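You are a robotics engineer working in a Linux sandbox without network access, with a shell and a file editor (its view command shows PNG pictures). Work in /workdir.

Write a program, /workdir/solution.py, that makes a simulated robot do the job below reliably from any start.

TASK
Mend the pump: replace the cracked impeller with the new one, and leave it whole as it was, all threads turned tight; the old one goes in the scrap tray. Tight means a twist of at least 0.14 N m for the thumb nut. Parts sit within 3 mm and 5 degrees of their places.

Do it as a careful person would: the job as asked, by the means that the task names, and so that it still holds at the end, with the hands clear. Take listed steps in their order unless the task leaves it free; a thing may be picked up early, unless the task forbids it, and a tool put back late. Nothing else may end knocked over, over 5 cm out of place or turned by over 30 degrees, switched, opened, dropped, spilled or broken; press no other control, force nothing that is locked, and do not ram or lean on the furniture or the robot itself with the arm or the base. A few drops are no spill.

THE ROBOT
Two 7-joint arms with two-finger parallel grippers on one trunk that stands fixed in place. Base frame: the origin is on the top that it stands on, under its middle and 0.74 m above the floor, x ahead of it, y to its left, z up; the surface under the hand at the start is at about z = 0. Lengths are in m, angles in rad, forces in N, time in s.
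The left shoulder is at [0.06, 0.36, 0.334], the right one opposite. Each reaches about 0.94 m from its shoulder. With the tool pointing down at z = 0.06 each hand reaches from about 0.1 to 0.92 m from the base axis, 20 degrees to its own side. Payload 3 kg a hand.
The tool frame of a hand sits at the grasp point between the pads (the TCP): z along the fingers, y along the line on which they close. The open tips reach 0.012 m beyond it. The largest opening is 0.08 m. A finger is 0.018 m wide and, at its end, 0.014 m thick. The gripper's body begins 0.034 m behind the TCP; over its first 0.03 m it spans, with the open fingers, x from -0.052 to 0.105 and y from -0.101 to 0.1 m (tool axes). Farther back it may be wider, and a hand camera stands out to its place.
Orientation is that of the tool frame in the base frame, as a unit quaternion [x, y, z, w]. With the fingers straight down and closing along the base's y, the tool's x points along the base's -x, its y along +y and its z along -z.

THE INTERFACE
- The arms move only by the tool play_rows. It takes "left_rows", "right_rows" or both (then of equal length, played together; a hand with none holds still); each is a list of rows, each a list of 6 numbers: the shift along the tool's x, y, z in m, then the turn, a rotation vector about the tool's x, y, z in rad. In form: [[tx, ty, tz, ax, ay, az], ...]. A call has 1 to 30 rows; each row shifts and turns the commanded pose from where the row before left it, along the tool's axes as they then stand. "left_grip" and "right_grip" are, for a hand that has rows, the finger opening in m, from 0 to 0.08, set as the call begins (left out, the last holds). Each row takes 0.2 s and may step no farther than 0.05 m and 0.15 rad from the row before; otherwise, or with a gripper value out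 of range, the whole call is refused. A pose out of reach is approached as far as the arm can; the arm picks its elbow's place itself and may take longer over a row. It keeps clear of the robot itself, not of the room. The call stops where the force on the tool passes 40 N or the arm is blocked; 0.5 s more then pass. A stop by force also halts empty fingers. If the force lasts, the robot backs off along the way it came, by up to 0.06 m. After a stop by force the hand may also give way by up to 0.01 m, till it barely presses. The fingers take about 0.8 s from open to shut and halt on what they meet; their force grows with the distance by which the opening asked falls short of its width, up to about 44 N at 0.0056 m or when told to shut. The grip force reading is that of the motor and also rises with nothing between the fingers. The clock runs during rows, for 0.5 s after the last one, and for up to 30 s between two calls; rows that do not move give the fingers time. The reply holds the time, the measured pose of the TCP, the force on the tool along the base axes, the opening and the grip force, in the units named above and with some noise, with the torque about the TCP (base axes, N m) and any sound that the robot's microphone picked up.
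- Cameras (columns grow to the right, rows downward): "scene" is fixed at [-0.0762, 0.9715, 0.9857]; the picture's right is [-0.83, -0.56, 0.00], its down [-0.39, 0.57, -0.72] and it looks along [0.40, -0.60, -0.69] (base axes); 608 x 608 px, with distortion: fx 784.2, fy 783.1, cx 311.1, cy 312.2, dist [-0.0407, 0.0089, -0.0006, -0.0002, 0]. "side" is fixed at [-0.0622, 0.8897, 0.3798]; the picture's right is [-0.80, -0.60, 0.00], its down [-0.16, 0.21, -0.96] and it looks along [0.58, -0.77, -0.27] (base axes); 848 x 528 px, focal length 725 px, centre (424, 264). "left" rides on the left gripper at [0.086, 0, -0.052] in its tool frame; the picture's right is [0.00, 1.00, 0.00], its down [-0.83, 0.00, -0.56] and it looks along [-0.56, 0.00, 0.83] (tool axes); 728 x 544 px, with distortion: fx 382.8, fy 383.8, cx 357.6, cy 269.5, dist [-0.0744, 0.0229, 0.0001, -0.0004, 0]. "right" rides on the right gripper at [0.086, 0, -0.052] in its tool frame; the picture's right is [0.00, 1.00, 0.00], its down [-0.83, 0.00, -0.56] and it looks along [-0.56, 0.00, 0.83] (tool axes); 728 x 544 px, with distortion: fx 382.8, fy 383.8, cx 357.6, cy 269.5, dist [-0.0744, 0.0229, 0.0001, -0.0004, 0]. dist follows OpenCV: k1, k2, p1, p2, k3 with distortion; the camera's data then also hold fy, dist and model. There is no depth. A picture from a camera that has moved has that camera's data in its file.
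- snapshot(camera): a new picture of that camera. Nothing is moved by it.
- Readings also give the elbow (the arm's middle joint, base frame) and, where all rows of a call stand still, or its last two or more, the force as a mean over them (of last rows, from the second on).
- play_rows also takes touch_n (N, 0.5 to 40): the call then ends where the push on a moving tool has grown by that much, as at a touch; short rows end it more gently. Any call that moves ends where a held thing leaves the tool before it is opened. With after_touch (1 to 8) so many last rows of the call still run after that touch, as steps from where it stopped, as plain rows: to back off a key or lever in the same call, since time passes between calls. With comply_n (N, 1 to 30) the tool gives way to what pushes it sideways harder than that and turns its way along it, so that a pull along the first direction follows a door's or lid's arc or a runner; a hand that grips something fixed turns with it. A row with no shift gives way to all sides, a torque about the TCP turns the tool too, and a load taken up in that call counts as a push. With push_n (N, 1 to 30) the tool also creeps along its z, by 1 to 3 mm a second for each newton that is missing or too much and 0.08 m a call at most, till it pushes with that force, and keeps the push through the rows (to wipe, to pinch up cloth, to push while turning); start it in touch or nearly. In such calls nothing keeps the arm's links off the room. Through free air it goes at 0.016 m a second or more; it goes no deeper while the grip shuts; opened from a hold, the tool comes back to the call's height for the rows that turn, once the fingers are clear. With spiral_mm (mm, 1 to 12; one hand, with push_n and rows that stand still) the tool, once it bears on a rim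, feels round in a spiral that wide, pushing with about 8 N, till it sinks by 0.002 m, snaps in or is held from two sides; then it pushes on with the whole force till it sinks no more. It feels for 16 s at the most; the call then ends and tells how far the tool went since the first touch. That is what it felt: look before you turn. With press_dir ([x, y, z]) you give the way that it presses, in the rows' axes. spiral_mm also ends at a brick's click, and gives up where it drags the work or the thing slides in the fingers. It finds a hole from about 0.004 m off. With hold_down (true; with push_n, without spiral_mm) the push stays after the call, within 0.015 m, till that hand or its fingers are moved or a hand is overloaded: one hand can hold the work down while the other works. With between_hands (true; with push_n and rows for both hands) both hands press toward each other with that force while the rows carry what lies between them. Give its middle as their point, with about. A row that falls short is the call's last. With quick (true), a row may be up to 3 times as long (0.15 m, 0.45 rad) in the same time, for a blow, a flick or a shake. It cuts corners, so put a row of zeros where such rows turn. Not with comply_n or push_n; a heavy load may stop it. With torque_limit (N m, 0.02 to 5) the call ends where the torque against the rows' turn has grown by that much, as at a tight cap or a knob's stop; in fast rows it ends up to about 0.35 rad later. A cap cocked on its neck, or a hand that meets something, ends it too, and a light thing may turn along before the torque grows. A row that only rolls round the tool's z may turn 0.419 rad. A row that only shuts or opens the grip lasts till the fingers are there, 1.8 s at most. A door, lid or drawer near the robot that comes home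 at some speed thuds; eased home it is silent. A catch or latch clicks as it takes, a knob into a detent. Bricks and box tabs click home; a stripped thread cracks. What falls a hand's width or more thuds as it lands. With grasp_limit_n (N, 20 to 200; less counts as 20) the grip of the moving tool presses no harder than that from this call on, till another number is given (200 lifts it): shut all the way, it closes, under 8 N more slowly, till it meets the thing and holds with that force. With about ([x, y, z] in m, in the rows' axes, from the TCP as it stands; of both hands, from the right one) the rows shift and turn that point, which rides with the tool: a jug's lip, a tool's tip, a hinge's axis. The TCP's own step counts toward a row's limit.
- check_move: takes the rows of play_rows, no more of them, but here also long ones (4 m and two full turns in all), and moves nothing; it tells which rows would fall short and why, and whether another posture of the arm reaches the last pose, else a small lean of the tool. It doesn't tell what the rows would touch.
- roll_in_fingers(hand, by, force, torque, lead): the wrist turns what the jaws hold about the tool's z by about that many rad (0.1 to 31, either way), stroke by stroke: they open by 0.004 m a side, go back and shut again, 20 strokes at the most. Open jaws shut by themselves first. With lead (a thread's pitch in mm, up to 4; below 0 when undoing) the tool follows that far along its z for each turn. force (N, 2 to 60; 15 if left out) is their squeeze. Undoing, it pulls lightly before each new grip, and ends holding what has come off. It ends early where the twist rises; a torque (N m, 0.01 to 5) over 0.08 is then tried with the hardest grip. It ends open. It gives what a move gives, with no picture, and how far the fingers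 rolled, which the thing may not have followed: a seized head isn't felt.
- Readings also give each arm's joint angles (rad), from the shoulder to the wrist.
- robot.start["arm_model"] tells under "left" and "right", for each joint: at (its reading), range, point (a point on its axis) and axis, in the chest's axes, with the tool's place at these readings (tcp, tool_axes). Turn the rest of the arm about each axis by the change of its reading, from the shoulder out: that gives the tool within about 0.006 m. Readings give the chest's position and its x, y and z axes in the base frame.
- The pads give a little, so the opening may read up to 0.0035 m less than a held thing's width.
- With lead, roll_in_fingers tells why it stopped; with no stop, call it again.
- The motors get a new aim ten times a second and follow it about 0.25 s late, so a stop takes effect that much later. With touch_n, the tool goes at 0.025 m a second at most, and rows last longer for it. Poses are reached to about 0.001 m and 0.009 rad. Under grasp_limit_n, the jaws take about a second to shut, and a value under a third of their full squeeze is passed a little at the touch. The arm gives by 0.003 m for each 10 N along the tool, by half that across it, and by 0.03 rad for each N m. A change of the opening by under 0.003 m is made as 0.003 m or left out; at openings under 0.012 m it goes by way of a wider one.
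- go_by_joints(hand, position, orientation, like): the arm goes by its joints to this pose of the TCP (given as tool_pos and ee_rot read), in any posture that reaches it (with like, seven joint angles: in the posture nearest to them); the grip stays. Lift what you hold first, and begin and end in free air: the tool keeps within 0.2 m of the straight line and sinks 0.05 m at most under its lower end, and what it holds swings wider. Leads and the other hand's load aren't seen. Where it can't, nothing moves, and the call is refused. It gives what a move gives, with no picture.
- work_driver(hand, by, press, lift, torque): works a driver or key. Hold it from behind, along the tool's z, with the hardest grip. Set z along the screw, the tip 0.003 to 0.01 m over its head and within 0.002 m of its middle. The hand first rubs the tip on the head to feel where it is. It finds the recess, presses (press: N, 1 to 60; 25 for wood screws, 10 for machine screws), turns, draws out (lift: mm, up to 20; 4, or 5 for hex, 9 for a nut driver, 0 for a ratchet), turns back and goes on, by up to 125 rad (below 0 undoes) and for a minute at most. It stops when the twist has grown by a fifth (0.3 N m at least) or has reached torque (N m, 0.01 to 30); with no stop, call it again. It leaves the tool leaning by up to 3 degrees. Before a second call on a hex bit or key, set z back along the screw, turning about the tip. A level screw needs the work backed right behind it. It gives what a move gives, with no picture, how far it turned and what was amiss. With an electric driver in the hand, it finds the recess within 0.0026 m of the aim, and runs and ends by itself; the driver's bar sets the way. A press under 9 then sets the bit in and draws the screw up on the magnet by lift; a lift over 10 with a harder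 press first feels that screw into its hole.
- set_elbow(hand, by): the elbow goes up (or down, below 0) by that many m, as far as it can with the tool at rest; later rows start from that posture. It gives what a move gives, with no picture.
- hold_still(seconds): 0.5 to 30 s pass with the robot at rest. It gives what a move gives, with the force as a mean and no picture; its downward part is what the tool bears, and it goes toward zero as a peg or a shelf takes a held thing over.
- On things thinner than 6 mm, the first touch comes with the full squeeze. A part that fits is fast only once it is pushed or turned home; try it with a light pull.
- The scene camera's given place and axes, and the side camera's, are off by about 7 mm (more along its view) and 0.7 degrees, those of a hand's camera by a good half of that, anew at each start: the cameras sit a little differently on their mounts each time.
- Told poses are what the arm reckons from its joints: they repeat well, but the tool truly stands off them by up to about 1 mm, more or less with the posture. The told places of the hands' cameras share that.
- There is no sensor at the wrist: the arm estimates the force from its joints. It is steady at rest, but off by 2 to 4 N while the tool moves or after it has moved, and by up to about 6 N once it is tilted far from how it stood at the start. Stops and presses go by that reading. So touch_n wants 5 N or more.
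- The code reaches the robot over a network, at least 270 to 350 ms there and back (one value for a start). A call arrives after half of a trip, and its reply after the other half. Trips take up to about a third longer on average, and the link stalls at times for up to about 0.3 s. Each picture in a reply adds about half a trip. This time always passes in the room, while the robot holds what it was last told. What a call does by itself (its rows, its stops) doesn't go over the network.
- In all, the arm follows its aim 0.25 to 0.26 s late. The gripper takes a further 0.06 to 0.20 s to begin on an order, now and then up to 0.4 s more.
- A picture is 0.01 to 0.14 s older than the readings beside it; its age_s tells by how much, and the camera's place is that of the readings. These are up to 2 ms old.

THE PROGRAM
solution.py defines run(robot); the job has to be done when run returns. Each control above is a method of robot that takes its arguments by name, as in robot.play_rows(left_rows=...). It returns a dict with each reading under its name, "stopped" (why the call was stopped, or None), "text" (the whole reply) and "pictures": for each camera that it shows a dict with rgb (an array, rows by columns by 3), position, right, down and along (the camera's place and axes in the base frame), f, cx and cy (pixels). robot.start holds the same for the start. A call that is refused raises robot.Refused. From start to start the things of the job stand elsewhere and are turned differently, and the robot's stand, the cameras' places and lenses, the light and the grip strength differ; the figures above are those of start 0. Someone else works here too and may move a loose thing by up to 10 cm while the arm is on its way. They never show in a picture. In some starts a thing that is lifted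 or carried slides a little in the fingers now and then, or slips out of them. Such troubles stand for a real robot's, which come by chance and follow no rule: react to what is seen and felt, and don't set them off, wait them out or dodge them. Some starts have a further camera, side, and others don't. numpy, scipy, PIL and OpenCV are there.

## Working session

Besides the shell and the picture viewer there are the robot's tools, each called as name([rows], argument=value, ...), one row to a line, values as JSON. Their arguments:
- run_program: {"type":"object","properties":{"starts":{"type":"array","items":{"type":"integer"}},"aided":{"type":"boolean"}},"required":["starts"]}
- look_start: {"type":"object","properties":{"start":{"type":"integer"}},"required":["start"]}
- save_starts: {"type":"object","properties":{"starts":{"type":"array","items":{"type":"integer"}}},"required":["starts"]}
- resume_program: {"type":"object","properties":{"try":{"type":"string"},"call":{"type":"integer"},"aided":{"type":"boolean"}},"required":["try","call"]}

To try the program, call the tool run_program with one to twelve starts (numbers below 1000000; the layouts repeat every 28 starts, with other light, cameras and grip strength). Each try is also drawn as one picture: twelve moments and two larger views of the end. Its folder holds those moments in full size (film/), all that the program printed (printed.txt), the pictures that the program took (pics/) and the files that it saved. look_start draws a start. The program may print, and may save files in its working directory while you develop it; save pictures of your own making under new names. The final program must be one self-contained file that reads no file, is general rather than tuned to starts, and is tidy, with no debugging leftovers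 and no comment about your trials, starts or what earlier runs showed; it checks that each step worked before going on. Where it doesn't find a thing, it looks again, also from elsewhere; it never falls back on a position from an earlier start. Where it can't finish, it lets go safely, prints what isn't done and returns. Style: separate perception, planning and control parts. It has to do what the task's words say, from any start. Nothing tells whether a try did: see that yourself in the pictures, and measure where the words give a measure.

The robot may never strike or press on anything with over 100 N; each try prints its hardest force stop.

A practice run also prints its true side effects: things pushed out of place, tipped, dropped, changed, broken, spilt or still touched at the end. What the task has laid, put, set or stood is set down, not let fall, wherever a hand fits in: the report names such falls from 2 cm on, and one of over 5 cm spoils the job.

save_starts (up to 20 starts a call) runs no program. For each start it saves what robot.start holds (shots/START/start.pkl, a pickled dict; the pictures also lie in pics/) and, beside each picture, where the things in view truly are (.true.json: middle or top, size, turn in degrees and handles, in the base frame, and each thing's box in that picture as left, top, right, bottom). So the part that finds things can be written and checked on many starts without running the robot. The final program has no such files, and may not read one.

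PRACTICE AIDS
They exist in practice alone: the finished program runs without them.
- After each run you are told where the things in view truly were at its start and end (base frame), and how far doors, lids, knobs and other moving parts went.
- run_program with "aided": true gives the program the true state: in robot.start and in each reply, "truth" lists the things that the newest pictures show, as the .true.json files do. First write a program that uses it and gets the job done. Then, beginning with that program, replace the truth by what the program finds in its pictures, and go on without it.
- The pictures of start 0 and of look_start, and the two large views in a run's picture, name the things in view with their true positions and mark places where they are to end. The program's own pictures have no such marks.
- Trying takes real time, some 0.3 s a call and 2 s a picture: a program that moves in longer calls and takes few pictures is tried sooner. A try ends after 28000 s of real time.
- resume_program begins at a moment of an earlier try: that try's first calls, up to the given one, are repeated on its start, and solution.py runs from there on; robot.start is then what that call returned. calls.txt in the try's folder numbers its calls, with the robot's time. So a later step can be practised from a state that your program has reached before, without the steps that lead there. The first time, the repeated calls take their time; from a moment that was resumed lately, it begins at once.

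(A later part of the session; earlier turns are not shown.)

```bash
cd /workdir && cat src/10_head.py src/40_plan.py
```

```text
"""Mend the drain pump: open it, swap the cracked impeller for the new one, and close it tight."""
from collections import namedtuple
from functools import partial
from itertools import islice

import cv2
import numpy as np
from scipy.spatial.transform import Rotation

# ======================================================================================================================
# Geometry
# ======================================================================================================================

UP = np.array([0.0, 0.0, 1.0])


def wrap(angle, period=2 * np.pi):
    return (angle + period / 2) % period - period / 2


def level(angle):
    """The level unit vector (or vectors) of that bearing."""
    return np.stack([np.cos(angle), np.sin(angle), np.zeros_like(angle, dtype=float)], -1)


def rotation(vector):
    return cv2.Rodrigues(np.asarray(vector, float))[0]


def rotation_vector(matrix):
    return cv2.Rodrigues(matrix)[0].ravel()


def apart(a, b):
    """The distance seen from above."""
    return np.linalg.norm(np.asarray(a)[..., :2] - np.asarray(b)[..., :2], axis=-1)


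def at_height(point, z):
    return np.array([point[0], point[1], z])


class Frame(namedtuple("Frame", "p axes")):
    """A place with an orientation. A thing's frame lies in the middle of its foot, with z up along its axis."""

    @property
    def yaw(self):
        return np.arctan2(self.axes[1, 0] - self.axes[0, 1], self.axes[0, 0] + self.axes[1, 1])

    @property
    def tilt(self):
        return np.arccos(np.clip(self.axes[2, 2], -1, 1))

    def point(self, local):
        return self.p + np.asarray(local, float) @ self.axes.T

    def local(self, point):
        return (point - self.p) @ self.axes

    def carry(self, inner):
        """The frame that stands at inner as seen from this one."""
        return Frame(self.point(inner.p), self.axes @ inner.axes)

    def relative(self, other):
        """The other frame as seen from this one."""
        return Frame(self.local(other.p), self.axes.T @ other.axes)

    def nudged(self, values, basis):
        """Shifted along the axes of basis and turned about them."""
        return basis.carry(Frame(values[:3], rotation(values[3:6]))).carry(basis.relative(self))


def upright(p, yaw=0.0):
    return Frame(np.array(p, float), rotation(UP * yaw))


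def cylinder(radius, low, high, centre=np.zeros(3), count=24):
    """The corners of an upright cylinder."""
    rim = centre + radius * level(np.linspace(0, 2 * np.pi, count, endpoint=False))
    return np.vstack([rim + UP * low, rim + UP * high])


def lattice(xs, ys, zs):
    return np.stack(np.meshgrid(xs, ys, zs), -1).reshape(-1, 3).astype(float)


# ======================================================================================================================
# The things of the job (m, rad)
# ======================================================================================================================

PLATE_SIZE, PLATE_TOP = np.array([0.1904, 0.1403]), 0.0087
TRAY_SIZE, TRAY_FLOOR, TRAY_RIM = np.array([0.15, 0.12]), 0.004, 0.020
LEAFLET_WIDTH, LEAFLET_DEPTH, LEAFLET_HEIGHT, LEAFLET_SLOPE = 0.42, 0.193, 0.265, 1.0

STUD_ANGLES = np.radians([90, 210, 330])            # from the outlet's direction
STUDS = 0.046 * level(STUD_ANGLES)
STUD_TOP, THREAD_TOP, NUT_SEAT, PITCH = 0.093, 0.090, 0.084, 0.001
SHAFT_TOP, IMPELLER_SEAT, HOUSING_SEAT = 0.068, 0.057, 0.054
TIGHT = 0.14                                        # N m

# pieces: convex bodies. marks: level circles that show on it, as (middle, radius, sign of the step in brightness going
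# outward). turns: how many ways round it looks the same (0 for any). grip: the TCP's height over its foot when it is
# held. width: what the fingers read then. opening: how far they open for it.
Part = namedtuple("Part", "name colour pieces marks turns radius height grip width opening")

NUT = Part("thumb nut", "dark", [cylinder(0.0096, 0.003, 0.014)], [(UP * 0.014, 0.0032, 1)],
           turns=0, radius=0.010, height=0.014, grip=0.015, width=0.0183, opening=0.028)
NEW_IMPELLER = Part("new impeller", "white",
                    [cylinder(0.0072, 0, 0.0201), lattice([-0.022, 0.022], [-0.00125, 0.00125], [0, 0.012]),
                     lattice([-0.00125, 0.00125], [-0.022, 0.022], [0, 0.012])], [(UP * 0.0201, 0.0072, 0)],
                    turns=4, radius=0.022, height=0.021, grip=0.0252, width=0.0127, opening=0.026)
OLD_IMPELLER = NEW_IMPELLER._replace(name="cracked impeller", colour="tan")
HOUSING = Part("housing", "grey",
               [cylinder(0.035, 0, 0.0295, count=40), cylinder(0.0162, 0.030, 0.0535),
                cylinder(0.0098, 0.025, 0.0637)[:, ::-1] + [0, 0.0184, 0.0162],
                *(cylinder(0.008, 0, 0.030, stud) for stud in STUDS)],
               [(UP * 0.054, 0.0128, 1), *((stud + UP * 0.030, 0.0033, 1) for stud in STUDS)],
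               turns=1, radius=0.068, height=0.054, grip=0.047, width=0.0314, opening=0.046)


def fingers(opening):
    """The two fingers as convex bodies in the tool frame."""
    tip = lattice([-0.009, 0.009], [0.0, 0.015], [-0.010, 0.011])
    stem = np.vstack([lattice([-0.010, 0.010], [0.007, 0.017], [-0.008]),
                      lattice([-0.014, 0.014], [0.020, 0.044], [-0.036])])
    return [(piece + [0, opening / 2, 0]) * [1, side, 1] for piece in (tip, stem) for side in (1, -1)]


# ======================================================================================================================
# Planning
# ======================================================================================================================

HAND = np.vstack([lattice([-0.052, -0.035, -0.01, 0.015, 0.035], np.linspace(-0.101, 0.101, 9), [-0.034, -0.08]),
                  lattice([0.06, 0.085, 0.105], [-0.025, 0, 0.025], [-0.034, -0.075]),
                  cylinder(0.055, -0.12, -0.18, count=12), cylinder(0.055, -0.24, -0.29, count=12)])
CAMERA, SIGHT = np.array([0.086, 0.0, -0.052]), np.array([-np.sin(0.45), 0.0, np.cos(0.45)])
ARM_CLEARANCE = 0.075       # kept from the middle of the other arm's links
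ROBOT_COLUMNS = [(0, 0, 0.065, 0.115), (-0.02, 0, 0.035, 1.0),
                 *((0.06, y, *size) for y in (-0.36, 0.36) for size in ((0.09, 0.07), (0.072, 0.3)))]
SWEEP = 0.85        # a hand on a nut can turn so far both ways before a finger meets the inlet
LEANS = (0.0, 0.15, 0.25, 0.35, 0.45, -0.25, -0.45, 0.7, -0.7)


class Pose(namedtuple("Pose", "p yaw lean")):
    """A pose of the tool: fingers down, turned by yaw, their tips leaning toward the camera's side by lean."""

    @property
    def frame(self):
        return Frame(self.p, rotation(UP * self.yaw) @ np.diag([-1.0, 1.0, -1.0]) @ rotation([0, self.lean, 0]))

    def at(self, z):
        return self._replace(p=at_height(self.p, z))

    def moved(self, shift):
        return self._replace(p=self.p + shift)

    def turned(self, angle):
        return self._replace(yaw=self.yaw + angle)

    def following(self, before, after):
        """The pose moved along with a thing that stood at before and stands at after."""
        return Pose(after.point(before.local(self.p)), self.yaw + wrap(after.yaw - before.yaw), self.lean)


def gripping(part, foot, yaw, lean):
    """The pose in which the pads meet a part that stands on that point."""
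    return Pose(foot + UP * (part.grip + 0.004 * abs(np.sin(lean))) + level(yaw) * 0.009 * np.sin(lean), yaw, lean)


def placing(hold, foot, yaw):
    """The pose in which a part, held at hold as seen from the tool, stands upright on that point."""
    pose = Pose(foot, yaw, np.arctan2(hold.axes[0, 2], -hold.axes[2, 2]))
    return pose.moved(-pose.frame.axes @ hold.p)


class ArmModel:
    """The kinematics of one arm, with its elbow kept upright."""

    def __init__(self, start, hand):
        model, chest = start["arm_model"][hand], np.array(start["chest position"])
        self.reading, self.limits = np.array(model["at"]), np.array(model["range"])
        self.points, self.axes = np.array(model["point"]) + chest, np.array(model["axis"])
        self.axes /= np.linalg.norm(self.axes, axis=1, keepdims=True)
        self.tool = Frame(np.array(model["tcp"]) + chest, np.array(model["tool_axes"]).T)
        self.shoulder, self.sense = self.points[0], np.sign(self.axes[0, 2])
        ahead, outward, z = (0.24, 0.26, 0.40) if hand == "left" else (0.39, 0.01, 0.55)
        self.rest = Pose(at_height(self.shoulder + [ahead, outward, 0], z), np.arctan2(outward, ahead), 0.0)

    def heading(self, point):
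        return np.arctan2(point[1] - self.shoulder[1], point[0] - self.shoulder[0])

    def yaws(self, point, yaw, period):
        """The yaws a whole number of periods from this one that the wrist's range covers there."""
        low, high = np.sort(self.heading(point) - self.sense * self.limits[6])
        return np.arange(low + (yaw - low) % period, high, period)

    def forward(self, joints):
        """The tool's frame, and a point on each joint's axis with that axis."""
        moved, points, axes = upright(np.zeros(3)), [], []
        for point, axis, angle in zip(self.points, self.axes, joints - self.reading):
            points.append(moved.point(point))
            axes.append(moved.axes @ axis)
            turn = rotation(axis * angle)
            moved = moved.carry(Frame(point - turn @ point, turn))
        return moved.carry(self.tool), np.array(points), np.array(axes)

    def solve(self, pose):
        """The joint angles for a pose, whatever their limits, or None."""
        heading, goal, free = self.heading(pose.p), pose.frame, [0, 1, 3, 4, 5, 6]
        joints = np.array([self.sense * heading, 0.2, 0, 2.3, 0, 0.7, self.sense * (heading - pose.yaw)])
        for _ in range(20):
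            tool, points, axes = self.forward(joints)
            error = np.r_[goal.p - tool.p, 0.3 * rotation_vector(goal.axes @ tool.axes.T)]
            if np.linalg.norm(error) < 3e-4:
                return joints
            slopes = np.vstack([np.cross(axes, tool.p - points).T, 0.3 * axes.T])[:, free]
            change = np.linalg.solve(slopes.T @ slopes + 1e-4 * np.eye(6), slopes.T @ error)
            joints[free] += change * min(1, 0.5 / np.abs(change).max())
        return None

    def reaches(self, pose):
        """Whether the arm can come straight down to this pose, off its joints' limits and short of a stretched elbow."""
        margin = np.array([0.1, 0.1, 0.1, 0.025, 0.1, 0.1, 0.1])
        for z in sorted({pose.p[2], max(pose.p[2], 0.13), max(pose.p[2], 0.22)}):
            joints = self.solve(pose.at(z))
            if joints is None or joints[3] < 0.8 or (np.abs(joints - self.limits.mean(1))
                                                     > np.ptp(self.limits, axis=1) / 2 - margin).any():
                return False
        return True

    def skeleton(self, pose):
        """Points along the middle of the arm's links, its hand and its camera in this pose."""
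        tool, points, axes = self.forward(self.solve(pose))
        bones = [(self.shoulder - 0.06 * axes[1], self.shoulder + 0.06 * axes[1]), (self.shoulder, points[3]),
                 (points[3], points[5]), (points[5], tool.p), tool.point([[0, -0.07, -0.06], [0, 0.07, -0.06]]),
                 tool.point([[0, 0, -0.06], CAMERA])]
        return np.vstack([np.linspace(a, b, 8) for a, b in bones])


class Item:
    """One of the pump's parts: where it belongs on the pump, and where it is."""

    def __init__(self, part, seat, fitted=True):
        self.part, self.seat, self.fitted = part, upright(seat), fitted
        self.place = None           # its frame while it lies loose
        self.doubtful = True        # whether it has to be looked for before it is taken
        self.parking = None         # the spot on the table that is kept for it
        self.slack = 0              # of a nut on its stud: how many strokes it stands off its seat


class Scene:
    """What stands on the table, as last seen."""

    def __init__(self):
        self.pump = self.leaflet = self.table = None
        self.trays, self.cloth = {}, np.zeros((0, 3))
        self.nuts = [Item(NUT, stud + UP * NUT_SEAT) for stud in STUDS]
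        self.housing = Item(HOUSING, UP * HOUSING_SEAT)
        self.old, self.new = Item(OLD_IMPELLER, UP * IMPELLER_SEAT), Item(NEW_IMPELLER, UP * IMPELLER_SEAT, False)
        self.items = [self.housing, *self.nuts, self.old, self.new]

    def floor(self, point):
        """The height of what a part would stand on there."""
        grounds = [(self.pump, PLATE_SIZE, PLATE_TOP), *((tray, TRAY_SIZE, TRAY_FLOOR) for tray in self.trays.values())]
        return next((z for frame, size, z in grounds if (np.abs(frame.local(point)[:2]) < size / 2).all()), 0.0)

    def columns(self, but):
        """Upright cylinders (x, y, radius, height) that cover the robot's feet and the things, but for one item."""
        rows = list(ROBOT_COLUMNS)
        if self.leaflet is None:
            return np.array(rows + [(0, 0, 2.0, LEAFLET_HEIGHT)])
        pump = [((0, 0), 0.056, 0.098 if self.housing.fitted else STUD_TOP), ((-0.045, 0), 0.035, 0.05)]
        if self.housing.fitted:
            pump += [((0, 0), 0.017, 0.108), ((0.055, 0.018), 0.017, 0.081)]
        rows += [(*self.pump.point([*centre, 0])[:2], radius, height) for centre, radius, height in pump]
        span = np.linspace(-0.5, 0.5, 21)
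        rim = np.vstack([lattice(span, [-0.5, 0.5], [0]), lattice([-0.5, 0.5], span, [0])]) * [*TRAY_SIZE, 0]
        rows += [(x, y, 0.005, TRAY_RIM) for tray in self.trays.values() for x, y, _ in tray.point(rim)]
        rows += [(x, y, 0.03, 0.13) for x, y, _ in self.cloth]
        rows += [(*item.place.p[:2], item.part.radius, item.place.p[2] + item.part.height)
                 for item in self.items if item.place is not None and item is not but]
        return np.array(rows)

    def gap(self, points, but=None):
        """How far these points stay from the things on the table and from the wall behind the leaflet."""
        columns = self.columns(but)
        gap = np.maximum(apart(points[:, None], columns) - columns[:, 2], points[:, 2:] - columns[:, 3]).min()
        if self.leaflet is None:
            return gap
        x, y, z = self.leaflet.local(points).T
        face = z * np.cos(LEAFLET_SLOPE) - x * np.sin(LEAFLET_SLOPE)
        to_wall = self.leaflet.p[0] + LEAFLET_DEPTH + 0.02 - points[:, 0].max()
        return min(gap, to_wall, np.max([face, np.abs(y) - LEAFLET_WIDTH / 2, z - LEAFLET_HEIGHT], 0).min())


class Planner:
    """Chooses poses and routes for one arm while the other one rests."""

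    def __init__(self, model, other, scene):
        self.model, self.scene, self.other = model, scene, other.skeleton(other.rest)

    def gap(self, points, but=None):
        to_arm = np.linalg.norm(points[:, None] - self.other, axis=2).min() - ARM_CLEARANCE
        return min(self.scene.gap(points, but), to_arm)

    def room(self, pose, item):
        """The tool's clearance as it holds the item there. Within the pump only the hand counts, not the fingers."""
        within = apart(pose.p, self.scene.pump.p) < 0.056 and pose.p[2] > SHAFT_TOP
        points = HAND if within else np.vstack([HAND, *fingers(item.part.opening)])
        points = pose.frame.point(points)
        return self.gap(np.vstack([points, points + UP * max(0.16 - pose.p[2], 0)]), item)

    def usable(self, poses, item, margin=0.002, sweep=(0.0,)):
        """Those poses that are clear and within reach, also turned by the angles of sweep; the roomiest come first."""
        rooms = [min(self.room(pose.turned(angle), item) for angle in sweep) for pose in poses]
        merits = [min(room, 0.03) - 0.004 * abs(pose.yaw - self.model.heading(pose.p)) for pose, room in zip(poses, rooms)]
        return (poses[i] for i in np.argsort(merits)[::-1]
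                if rooms[i] > margin and all(self.model.reaches(poses[i].turned(angle)) for angle in sweep))

    def any_yaw(self, point):
        return self.model.yaws(point, self.model.heading(point), np.pi / 8)

    def grips(self, item, frame, lean, margin=0.002):
        return self.usable([gripping(item.part, frame.p, yaw, lean) for yaw in self.any_yaw(frame.p)], item, margin)

    def setting(self, item, hold, foot, margin=0.002):
        """A pose in which the held item stands on that point, turned any way, or None."""
        return next(self.usable([placing(hold, foot, yaw) for yaw in self.any_yaw(foot)], item, margin), None)

    def turning(self, nut):
        """The middle of a stroke on this nut's stud, with the fingers on either side of the inlet's direction, or None."""
        seat = self.scene.pump.carry(nut.seat)
        yaws = self.model.yaws(seat.p, self.scene.pump.yaw + np.arctan2(nut.seat.p[1], nut.seat.p[0]), np.pi)
        poses = [gripping(NUT, seat.p, yaw, 0.0) for yaw in yaws]
        return next(self.usable(poses, nut, sweep=np.linspace(-SWEEP, SWEEP, 5)), None)

    def fitting(self, item, hold):
        """A pose in which the held item sits in its place on the pump, or None."""
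        seat, lean = self.scene.pump.carry(item.seat), placing(hold, UP, 0.0).lean
        if item.part is NUT:
            return self.turning(item) if abs(lean) < 0.1 else None
        if item.part is HOUSING:
            yaws = self.model.yaws(seat.p, seat.yaw - placing(hold, UP, 0.0).frame.carry(hold).yaw, 2 * np.pi)
            return next(self.usable([placing(hold, seat.p, yaw) for yaw in yaws], item), None) if abs(lean) < 0.1 else None
        return self.setting(item, hold, seat.p) if abs(lean) < 0.5 else None

    def parking(self, item):
        """A bare spot near the pump where the item is out of the way and easy to take from above, or None."""
        scene, radius = self.scene, item.part.radius
        points, bare = scene.table
        free = (bare > max(radius + 0.006, 0.035)) & (points[:, 0] > 0.1) & (apart(points, scene.pump.p) < 0.4)
        for other in scene.items:
            for spot in (other.parking, other.place and other.place.p):
                if other is not item and spot is not None:
                    free &= apart(points, spot) > radius + other.part.radius + 0.03
        crowding = sum(np.maximum(0.11 + radius - apart(points, tray.p), 0) for tray in scene.trays.values())
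        for index in np.flatnonzero(free)[np.argsort((apart(points, scene.pump.p) + 3 * crowding)[free])]:
            pose = gripping(item.part, points[index], self.model.heading(points[index]), 0.0)
            if self.model.reaches(pose) and next(self.grips(item, upright(points[index]), 0.0, 0.02), None):
                return points[index]
        return None

    def viewpoint(self, target, distance, turn=0.0, leans=(0.45, 0.25, 0.0)):
        """A pose from which the camera sees the target from about that distance, or None."""
        heading = self.model.heading(target)
        for farther in (0.0, 0.04, 0.08):
            for shift in (0.0, 0.03, -0.03, 0.06):
                for lean in leans:
                    pose = Pose(target + shift * level(heading), heading + turn * self.model.sense, lean)
                    pose = pose.moved(-pose.frame.axes @ (CAMERA + SIGHT * (distance + farther + 0.17 * abs(lean))))
                    if self.gap(pose.frame.point(np.vstack([HAND, *fingers(0.08)]))) > 0.015 and self.model.reaches(pose):
                        return pose
        return None

    def swing_height(self, start, goal, swept):
        """The lowest height at which the joints can swing from start to goal with these tool points clear, or None."""
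        best, widest = None, 0.0
        for height in np.arange(min(start.p[2], goal.p[2], 0.43), 0.44, 0.015):
            ends = [self.model.solve(pose.at(max(pose.p[2], height))) for pose in (start, goal)]
            if any(joints is None for joints in ends):
                break
            tools = [self.model.forward(joints)[0] for joints in np.linspace(*ends, 25)]
            gap = min(min(self.gap(tool.point(swept)), tool.point(swept)[:, 2].min()) for tool in tools)
            if gap > widest + 0.002:
                best, widest = height, gap
            if widest > 0.015:
                break
        return best

    def route(self, start, goal, swept):
        """The legs from start to goal, each as its end and its height, or None. The arm draws in where it has to."""
        def drawn_in(pose):
            return pose._replace(p=at_height(self.model.shoulder + 0.38 * level(self.model.heading(pose.p)), 0.3))

        for stops in ([], [drawn_in(goal)], [drawn_in(start)], [drawn_in(start), drawn_in(goal)]):
            heights = [self.swing_height(a, b, swept) for a, b in zip([start, *stops], [*stops, goal])]
            if None not in heights:
                return list(zip([*stops, goal], heights))
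        return None


def choose_grip(planners, item, frame, suits):
    """The planner and the pose that take the item with the least lean, at best so that suits(planner, hold) is met."""
    planners = sorted(planners, key=lambda planner: abs(apart(planner.model.shoulder, frame.p) - 0.45))
    first = None
    for lean in LEANS:
        for planner in planners:
            for pose in islice(planner.grips(item, frame, lean), None if item.part is HOUSING else 1):
                if suits(planner, pose.frame.relative(frame)):
                    return planner, pose
                first = first or (planner, pose)
    return first
```

```bash
cd /workdir && cat src/50_arm.py
```

```text
# ======================================================================================================================
# Control
# ======================================================================================================================

class Setback(Exception):
    """Something didn't work out that may on another try."""


def needed(value, lack):
    if value is None:
        raise Setback(lack)
    return value


class Arm:
    """Moves one arm and reads its senses."""

    def __init__(self, robot, hand, planner):
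        self.robot, self.hand, self.planner = robot, hand, planner
        self.mount, self.gains = np.zeros(6), None          # of its camera
        self.item = self.hold = None                        # what it carries, and that thing's frame seen from the tool
        self.report = ""                                    # the text of the last reply
        self.read(robot.start)
        self.adopt_pose()

    def read(self, reply):
        self.tool = Frame(np.array(reply[self.hand + "_tool_pos"], float),
                          Rotation.from_quat(reply[self.hand + "_ee_rot"]).as_matrix())
        self.joints, self.opening = reply[self.hand + "_joint angles"], reply[self.hand + "_opening"]

    def adopt_pose(self):
        """Take the measured pose for the commanded one, as the robot does after a stop."""
        model, axes = self.planner.model, self.tool.axes
        yaw = model.heading(self.tool.p) - model.sense * self.joints[6]
        yaw += wrap(np.arctan2(-axes[0, 1], axes[1, 1]) - yaw)
        self.command, self.aim = self.tool, Pose(self.tool.p, yaw, np.arctan2(axes[2, 0], -axes[2, 2]))

    def order(self, control, goal, **arguments):
        """Give one order that ends at goal. Returns whether it ended early, at the touch or twist that it waited for."""
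        try:
            reply = control(**arguments)
        except self.robot.Refused as refusal:
            raise Setback(f"a move was refused: {refusal}") from None
        self.read(reply)
        self.report, feeling = reply["text"], "spiral_mm" in arguments
        stop = reply["stopped"] or ("out of reach" if "out of reach" in self.report else "")
        if feeling or stop and "row's line" not in self.report:
            self.adopt_pose()
        else:
            self.aim = goal.at(self.tool.p[2]) if stop else goal
            self.command = self.aim.frame
        if self.item and self.opening < self.item.part.width / 2:
            self.item.place = upright(at_height(self.tool.carry(self.hold).p, 0))
            lost, self.item = self.item, None
            raise Setback(f"the {lost.part.name} slipped out of the fingers")
        if stop and "asked" not in stop and not feeling:
            raise Setback(stop)
        return bool(stop)

    def play(self, poses, grip=None, **options):
        """Pass through these poses, a row for each."""
        frames = [self.command] + [pose.frame for pose in poses]
        steps = [a.relative(b) for a, b in zip(frames, frames[1:])]
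        options[self.hand + "_rows"] = [np.r_[step.p, rotation_vector(step.axes)].round(7).tolist() for step in steps]
        if grip is not None:
            options[self.hand + "_grip"] = grip
        return self.order(self.robot.play_rows, poses[-1], **options)

    def slide(self, *goals, step=0.02, **options):
        """Go in straight lines through poses near by."""
        poses = []
        for a, b in zip((self.aim, *goals), goals):
            count = int(np.clip(np.linalg.norm(b.p - a.p) / step + 1, np.hypot(b.yaw - a.yaw, b.lean - a.lean) / 0.1 + 1, 28))
            poses += [Pose(*(x + (y - x) * (i + 1) / count for x, y in zip(a, b))) for i in range(count)]
        return self.play(poses, **options)

    def rise(self, by, step=0.01):
        self.slide(self.aim.moved(UP * by), step=step)

    def lower(self, z, force=6.0, step=0.003):
        """Go straight down to that height or till something pushes back. Returns whether it did."""
        return self.slide(self.aim.at(z), step=step, touch_n=force)

    def come_down(self, z):
        """Go straight down to that height, where nothing should be in the way."""
        if self.lower(z, 8.0, 0.01) and self.tool.p[2] > z + 0.002:
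            self.rise(0.004)
            if self.lower(z, 8.0, 0.01) and self.tool.p[2] > z + 0.002:
                raise Setback("something is in the hand's way")

    def grip(self, opening):
        self.play([self.aim], opening)

    def stroke(self, goal, grip, step=0.4, **options):
        """Set the fingers at the goal's place, then roll to its yaw. Returns whether the twist asked for ended it."""
        start, count = goal._replace(yaw=self.aim.yaw), int(abs(goal.yaw - self.aim.yaw) / step) + 1
        yaws = np.linspace(start.yaw, goal.yaw, count + 1)
        return self.play([start] + [goal._replace(yaw=yaw) for yaw in yaws], grip, **options)

    def travel(self, goal):
        """Go to any pose: up as far as needed, across by the joints, and down."""
        load = [self.hold.point(piece) for piece in self.item.part.pieces] if self.item else []
        route = self.planner.route(self.aim, goal, np.vstack([HAND, *fingers(self.opening), *load]))
        for end, height in needed(route, "there is no free way for the hand"):
            if self.aim.p[2] < height - 0.001:
                self.slide(self.aim.at(height))
            above = end.at(max(end.p[2], height))
            self.order(self.robot.go_by_joints, above, hand=self.hand, position=above.p.tolist(),
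                       orientation=Rotation.from_matrix(above.frame.axes).as_quat().tolist(),
                       like=self.planner.model.solve(above).tolist())
            if end.p[2] < height - 0.001:
                self.come_down(end.p[2])

    def look(self):
        picture = self.robot.snapshot(camera=self.hand)["pictures"][self.hand]
        if self.gains is None:
            self.gains = colour_gains(picture)
        return View(picture, self.tool, self.opening, self.mount, self.gains)

    def clasp(self, part):
        """Shut the fingers, and check that they have met the part."""
        self.grip(0.0)
        if abs(self.opening - part.width) > 0.003:
            raise Setback(f"the fingers didn't meet the {part.name}")

    def take(self, item, frame):
        """Count the item, which stood at frame when the fingers shut, as carried from now on."""
        self.item, self.hold = item, self.tool.relative(frame)
        item.fitted, item.place, item.doubtful = False, None, True

    def let_go(self, part):
        """Open the fingers and draw the hand off the part."""
        self.grip(part.opening)
        self.rise(0.035)

    def release(self):
        """Leave the carried item where it is."""
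        item, self.item = self.item, None
        item.place = None if item.fitted else self.tool.carry(self.hold)
        self.let_go(item.part)

    def feel_in(self, rim, depth):
        """Lower the carried part from above the pose in which it would stand on a rim, till it has sunk in by depth.
        Where it bears on the rim, feel round for the way in."""
        for _ in range(3):
            self.slide(rim.at(self.aim.p[2]))
            if self.lower(rim.p[2] + 0.003):
                raise Setback(f"the {self.item.part.name} has shifted in the fingers")
            self.lower(rim.p[2] - depth - 0.003, step=0.002)
            if self.tool.p[2] > rim.p[2] - depth:
                self.play([self.aim] * 2, push_n=8, spiral_mm=3, press_dir=(-UP @ self.command.axes).tolist())
            if self.tool.p[2] < rim.p[2] - depth:
                return
            self.slide(self.aim.at(rim.p[2] + 0.006), step=0.002)
        raise Setback(f"the {self.item.part.name} doesn't go into its place")

    def holds_fast(self):
        """Whether the gripped thing withstands a light pull. If it does, the hand gives way again."""
        start, before = self.aim, self.tool.p[2]
        self.rise(0.004, step=0.002)
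        if self.tool.p[2] - before > 0.002:
            return False
        self.slide(start, step=0.002)
        return True
```

```bash
cd /workdir && cat src/60_job.py
```

```text
class Job:
    """The steps of the repair. Each one checks its result, and raises a Setback if that isn't right."""

    STROKES = round((THREAD_TOP - NUT_SEAT) / PITCH * np.pi / SWEEP)        # from a nut's seat to the thread's end

    def __init__(self, robot):
        self.scene = Scene()
        left, right = ArmModel(robot.start, "left"), ArmModel(robot.start, "right")
        self.arms = [Arm(robot, "left", Planner(left, right, self.scene)),
                     Arm(robot, "right", Planner(right, left, self.scene))]

    # ---- the arms' turns ----

    def rest(self, arm):
        if np.linalg.norm(arm.aim.p - arm.planner.model.rest.p) > 0.01:
            arm.travel(arm.planner.model.rest)

    def engage(self, arm):
        """Give the table to this arm."""
        self.rest(next(other for other in self.arms if other is not arm))
        return arm

    def main_arm(self):
        """The arm farther from the pump, which has room to work on it from straight above."""
        return self.engage(max(self.arms, key=lambda arm: apart(arm.planner.model.shoulder, self.scene.pump.p)))

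    # ---- looking ----

    def overview(self, shift):
        """A picture from each hand, high above the table."""
        for arm in sorted(self.arms, key=lambda arm: -arm.planner.model.sense * arm.aim.p[1]):
            arm.travel(Pose(np.array([0.37, -0.2 * arm.planner.model.sense + shift, 0.33]), 0.0, 0.55))
        return [arm.look() for arm in self.arms]

    def survey(self):
        """Find the pump, the trays and what must be kept clear of."""
        scene, views, middle = self.scene, [], np.array([0.3, 0.0, 0.0])
        for shift in (0.0, 0.08, -0.08):
            views += self.overview(shift)
            pump = search_pump(views, middle, 0.3)
            leaflet = pump and search_leaflet(views, pump)
            trays = {colour: search_tray(views, colour, middle, 0.55) for colour in ("blue", "red")}
            if leaflet and all(trays.values()):
                scene.pump, scene.leaflet, scene.trays = pump, leaflet, trays
                scene.cloth, scene.table = search_cloth(views, pump), bare_table(views, pump.p)
                scene.new.place = upright(at_height(trays["blue"].p, TRAY_FLOOR))
                return
        raise Setback("the pump, its leaflet and both trays aren't all to be seen")

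    def calibrate(self):
        """Learn how each camera sits on its hand, from views all round the pump."""
        for arm in sorted(self.arms, key=lambda arm: apart(arm.planner.model.shoulder, self.scene.pump.p)):
            self.engage(arm)
            views = [self.view_pump(arm)]
            for turn in (-0.8, 0.9, 2.5):
                pose = arm.planner.viewpoint(at_height(self.scene.pump.p, 0.1), 0.105, turn, (0.0, 0.25, -0.25, 0.45))
                if pose:
                    arm.travel(pose)
                    views.append(arm.look())
            (pump, support), mount = calibrate(views, self.scene.pump, 0.01)
            if support < 0.6:
                raise Setback("the views of the pump don't agree")
            self.scene.pump, arm.mount = pump, mount

    def views_around(self, arm, point, distance):
        """Views of a point from above, then from higher up and of what lies around it."""
        around = [(0.12 * level(angle), 0.2) for angle in np.arange(4) * np.pi / 2]
        for shift, each in [(0, distance), (0, 0.25), *around]:
            pose = arm.planner.viewpoint(point + shift, each)
            if pose:
                arm.travel(pose)
                yield arm.look()

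    def view_pump(self, arm):
        """Look for the pump where it last stood and round about. Returns the view that shows it."""
        for view in self.views_around(arm, at_height(self.scene.pump.p, 0.1), 0.12):
            pump = search_pump([view], self.scene.pump.p, 0.15)
            if pump:
                self.scene.pump = pump
                return view
        raise Setback("the pump isn't to be seen")

    def note_trays(self, view):
        for colour, tray in self.scene.trays.items():
            if apart(tray.p, view.camera.p) < 0.2:
                self.scene.trays[colour] = search_tray([view], colour, tray.p, 0.13) or tray

    def locate(self, item):
        """Look for a loose item where it last lay and round about."""
        near = item.place.p
        arm = self.engage(min(self.arms, key=lambda arm: abs(apart(arm.planner.model.shoulder, near) - 0.45)))
        for view in self.views_around(arm, at_height(near, 0), 0.16):
            self.note_trays(view)
            for other in self.scene.items:
                if other.place and other is not item:
                    view.hide(other.part.pieces, other.place)
            place = find_part(view, item.part, near, 0.25, self.scene.floor)
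            if place:
                item.place = place
                return
        raise Setback(f"the {item.part.name} isn't to be seen standing anywhere near")

    def hover(self, arm, pose, height):
        """Go above a pose at the pump and look. Returns the pose as it should be for the pump seen, and the view."""
        before = self.scene.pump
        arm.travel(pose.at(height))
        view = arm.look()
        pump = refine_pump(view, before, self.scene.housing.fitted)
        if pump is None or apart(pump.p, before.p) > 0.006:
            self.scene.pump = refine_pump(self.view_pump(arm), self.scene.pump, self.scene.housing.fitted) or self.scene.pump
            raise Setback("the pump has been moved")
        self.scene.pump = pump
        return pose.following(before, pump), view

    # ---- taking up and setting down ----

    def grip_for(self, item, frame, suits):
        """The arm, engaged, and the pose that take the item from that frame."""
        planner, pose = needed(choose_grip([arm.planner for arm in self.arms], item, frame, suits),
                               f"no hand can get at the {item.part.name}")
        return self.engage(next(arm for arm in self.arms if arm.planner is planner)), pose

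    def pick_up(self, item, suits):
        """Take a loose item, looking at it from just above first. Returns the arm that carries it."""
        if item.doubtful:
            self.locate(item)
        item.doubtful = True
        arm, pose = self.grip_for(item, item.place, suits)
        arm.grip(item.part.opening)
        arm.travel(pose.moved(UP * 0.04))
        place = find_part(arm.look(), item.part, item.place.p, 0.015, self.scene.floor)
        if place is None or apart(place.p, item.place.p) > 0.008:
            raise Setback(f"the {item.part.name} has been moved")
        pose, item.place = pose.moved(place.p - item.place.p), place
        arm.slide(pose.at(arm.aim.p[2]))
        arm.come_down(pose.p[2])
        arm.clasp(item.part)
        arm.take(item, place)
        arm.rise(0.03)
        return arm

    def set_down(self, arm, foot, ground):
        """Stand the carried item on that spot, if the ground is still to be seen there."""
        item = arm.item
        pose = needed(arm.planner.setting(item, arm.hold, foot), f"the {item.part.name} can't be stood there")
        arm.travel(pose.moved(UP * 0.04))
        view = arm.look()
        view.hide(item.part.pieces, arm.tool.carry(arm.hold))
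        if not shows_ground(view, ground, foot, item.part.radius + 0.01):
            return False
        if not arm.lower(pose.p[2] - 0.006):
            raise Setback(f"nothing bears the {item.part.name}")
        arm.release()
        place = find_part(arm.look(), item.part, foot, 0.02, self.scene.floor)
        item.place, item.doubtful = place or upright(foot), place is None
        return True

    def park(self, arm):
        """Stand the carried item on a free spot of the table."""
        item = arm.item
        for _ in range(4):
            if item.parking is None:
                item.parking = needed(arm.planner.parking(item), f"there is no room to put the {item.part.name} down")
            if self.set_down(arm, item.parking, "wood"):
                return
            points, bare = self.scene.table
            self.scene.table, item.parking = (points, np.minimum(bare, apart(points, item.parking))), None
        raise Setback(f"no spot is free for the {item.part.name}")

    def bring(self, item, height):
        """Carry an item to just above its seat. Returns the arm, and the pose in which the item would sit there."""
        arm = self.pick_up(item, lambda planner, hold: planner.fitting(item, hold))
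        pose = needed(arm.planner.fitting(item, arm.hold), f"the {item.part.name} has to be gripped anew")
        pose, view = self.hover(arm, pose, pose.p[2] + height)
        if item.part is NUT:
            return arm, pose
        hold, support = refine_held(view, item.part, arm.hold)
        if support > 0.4:
            slid, arm.hold = np.linalg.norm(hold.p - arm.hold.p), hold
            if slid > 0.0025:
                raise Setback(f"the {item.part.name} has shifted in the fingers")
        seat = self.scene.pump.carry(item.seat)
        turn = wrap(seat.yaw - pose.frame.carry(arm.hold).yaw) if item.part is HOUSING else 0.0
        return arm, placing(arm.hold, seat.p, pose.yaw + turn)

    # ---- the steps ----

    def reserve_parking(self):
        for item in (self.scene.housing, *self.scene.nuts):
            item.parking = self.main_arm().planner.parking(item)

    def come_to_nut(self, nut):
        """Set the fingers round a nut on its stud. Returns the arm, and the middle of a stroke on the seated nut."""
        arm = self.main_arm()
        arm.grip(NUT.opening)
        middle, _ = self.hover(arm, needed(arm.planner.turning(nut), "the hand has no room to turn a nut"), 0.135)
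        arm.slide(middle.at(arm.aim.p[2]))
        arm.come_down(middle.p[2] + self.lift(nut))
        arm.clasp(NUT)
        return arm, middle

    def lift(self, nut):
        """How high a nut on its stud stands over its seat."""
        return np.clip(nut.slack, 0, self.STROKES) * PITCH * SWEEP / np.pi

    def turn_nut(self, arm, nut, middle, way):
        """Give a nut one stroke: outward for a way of 1, inward for -1."""
        pose = middle.moved(UP * self.lift(nut))
        arm.stroke(pose.turned(-way * SWEEP), NUT.opening)
        arm.stroke(pose.turned(way * SWEEP), 0.0)
        if abs(arm.opening - NUT.width) > 0.003:
            raise Setback("the fingers have lost the nut")
        nut.slack += way

    def remove_nut(self, nut):
        if not nut.fitted:
            return self.stow(nut)
        arm, middle = self.come_to_nut(nut)
        for _ in range(self.STROKES + 12):
            self.turn_nut(arm, nut, middle, 1)
            if nut.slack > self.STROKES and not arm.holds_fast():
                arm.take(nut, upright(arm.tool.p - UP * NUT.grip))
                arm.rise(0.012)
                return self.park(arm)
        raise Setback("the nut doesn't come off")

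    def lift_off(self, item, suits):
        """Draw the housing or the impeller straight up from its seat. Returns the arm that carries it."""
        arm, pose = self.grip_for(item, self.scene.pump.carry(item.seat), suits)
        arm.grip(item.part.opening)
        pose, _ = self.hover(arm, pose, 0.14)
        arm.slide(pose.at(arm.aim.p[2]))
        arm.come_down(pose.p[2])
        arm.clasp(item.part)
        arm.take(item, self.scene.pump.carry(item.seat))
        arm.rise(0.014, step=0.001)
        arm.rise(0.034, step=0.003)
        return arm

    def stow(self, item):
        """See to it that an item that has come off the pump stands on its spot."""
        if item.doubtful:
            self.locate(item)
        if item.parking is None or apart(item.place.p, item.parking) > 0.015:
            self.park(self.pick_up(item, lambda planner, hold: True))

    def remove_housing(self):
        housing = self.scene.housing
        if not housing.fitted:
            return self.stow(housing)
        self.park(self.lift_off(housing, lambda planner, hold: planner.setting(housing, hold, housing.parking)))

    def scrap_impeller(self):
        def suits(planner, hold):
            return planner.setting(old, hold, middle())

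        def middle():
            return at_height(self.scene.trays["red"].p, TRAY_FLOOR)

        old = self.scene.old
        arm = self.lift_off(old, suits) if old.fitted else self.pick_up(old, suits)
        if not self.set_down(arm, middle(), "red"):
            tray = next(filter(None, (search_tray([view], "red", middle(), 0.15)
                                      for view in self.views_around(arm, middle(), 0.2))), None)
            self.scene.trays["red"] = needed(tray, "the scrap tray isn't to be seen")
            if not self.set_down(arm, middle(), "red"):
                raise Setback("the scrap tray has been moved")
        if old.doubtful:
            self.locate(old)
        if (np.abs(self.scene.trays["red"].local(old.place.p)[:2]) > TRAY_SIZE / 2 - 0.015).any():
            raise Setback("the cracked impeller doesn't lie in the scrap tray")

    def fit_impeller(self):
        new = self.scene.new
        arm, seated = self.bring(new, 0.052)
        arm.feel_in(seated.moved(UP * (SHAFT_TOP - IMPELLER_SEAT)), 0.005)
        for force in (20.0, 30.0):
            arm.lower(seated.p[2] - 0.015, force, 0.001)
            if "snap" in arm.report:
                break
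        if arm.tool.p[2] > seated.p[2] + 0.002:
            raise Setback("the new impeller doesn't go home on the shaft")
        new.fitted = True
        arm.release()
        arm.look()

    def fit_housing(self):
        housing = self.scene.housing
        arm, seated = self.bring(housing, 0.056)
        arm.feel_in(seated.moved(UP * (STUD_TOP - HOUSING_SEAT)), 0.006)
        arm.lower(seated.p[2] - 0.008, 12.0, 0.002)
        if arm.tool.p[2] > seated.p[2] + 0.002:
            raise Setback("the housing doesn't go down onto the pump")
        housing.fitted = True
        arm.release()
        arm.look()

    def start_nut(self, nut):
        """Set a loose nut on its stud and catch the thread. Returns the arm, and the middle of a stroke at the seat."""
        arm, middle = self.bring(nut, 0.036)
        arm.slide(middle.at(arm.aim.p[2]))
        arm.stroke(arm.aim.turned(SWEEP), None)
        arm.feel_in(middle.turned(SWEEP).moved(UP * (STUD_TOP - NUT_SEAT)), 0.002)
        arm.stroke(arm.aim.moved(UP * -0.0013).turned(-2 * SWEEP), None)
        if not arm.holds_fast():
            raise Setback("the nut hasn't caught its thread")
        nut.fitted, nut.slack, arm.item = True, self.STROKES - 1, None
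        return arm, middle._replace(p=at_height(arm.tool.p, middle.p[2]))

    def fit_nut(self, nut):
        """Run a nut down to its seat."""
        arm, middle = self.come_to_nut(nut) if nut.fitted else self.start_nut(nut)
        while nut.slack > 0:
            self.turn_nut(arm, nut, middle, -1)
        arm.let_go(NUT)

    def tighten_nut(self, nut):
        """Turn a nut till the fingers slip on it, and try that it withstands a twist well above the one asked for."""
        arm, middle = self.come_to_nut(nut)
        for _ in range(8):
            self.turn_nut(arm, nut, middle, -1)
            if nut.slack <= -2:
                arm.stroke(middle, NUT.opening)
                if arm.stroke(middle.turned(-0.4), 0.0, 0.02, torque_limit=2 * TIGHT):
                    return arm.let_go(NUT)
        raise Setback("the nut doesn't draw tight")

    def check_pump(self):
        self.view_pump(self.main_arm())

    def clear_hands(self):
        for arm in self.arms:
            self.rest(arm)

    def recover(self):
        """Put down whatever is carried, open the fingers and draw the hands up."""
        for arm in self.arms:
            if arm.item:
                arm.slide(arm.aim.at(max(arm.aim.p[2], min(arm.aim.p[2] + 0.045, 0.16))), step=0.004)
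                self.park(arm)
            elif arm.aim.p[2] < 0.13:
                arm.grip(min(arm.opening + 0.012, 0.08))
                arm.rise(0.035)

    def let_go(self):
        """Lower whatever is still carried onto what lies under it, and leave it there."""
        for arm in self.arms:
            if arm.item:
                arm.lower(0.0, step=0.01)
                arm.release()

    def steps(self):
        nuts = list(enumerate(self.scene.nuts, 1))
        return [("find the pump and the trays", self.survey),
                ("measure the pump", self.calibrate),
                ("choose where to lay the parts", self.reserve_parking),
                *((f"take off thumb nut {number}", partial(self.remove_nut, nut)) for number, nut in nuts),
                ("take off the housing", self.remove_housing),
                ("put the cracked impeller in the scrap tray", self.scrap_impeller),
                ("fit the new impeller", self.fit_impeller),
                ("put the housing back", self.fit_housing),
                *((f"screw on thumb nut {number}", partial(self.fit_nut, nut)) for number, nut in nuts),
                *((f"tighten thumb nut {number}", partial(self.tighten_nut, nut)) for number, nut in nuts),
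                ("check the pump", self.check_pump),
                ("draw the hands clear", self.clear_hands)]

    def attempt(self, name, step, tries):
        """Run a step till it works. Returns whether it did."""
        for count in range(tries):
            try:
                if count:
                    self.recover()
                step()
                return True
            except Setback as setback:
                print(f"{name}: {setback}")
        return False


def run(robot):
    job = Job(robot)
    steps = job.steps()
    for index, (name, step) in enumerate(steps):
        if not job.attempt(name, step, 8):
            job.attempt("put the parts down", job.recover, 3)
            job.attempt("let go", job.let_go, 1)
            job.attempt("draw the hands clear", job.clear_hands, 2)
            print("Not done: " + "; ".join(name for name, _ in steps[index:]))
            return
    print("The pump is mended.")
```

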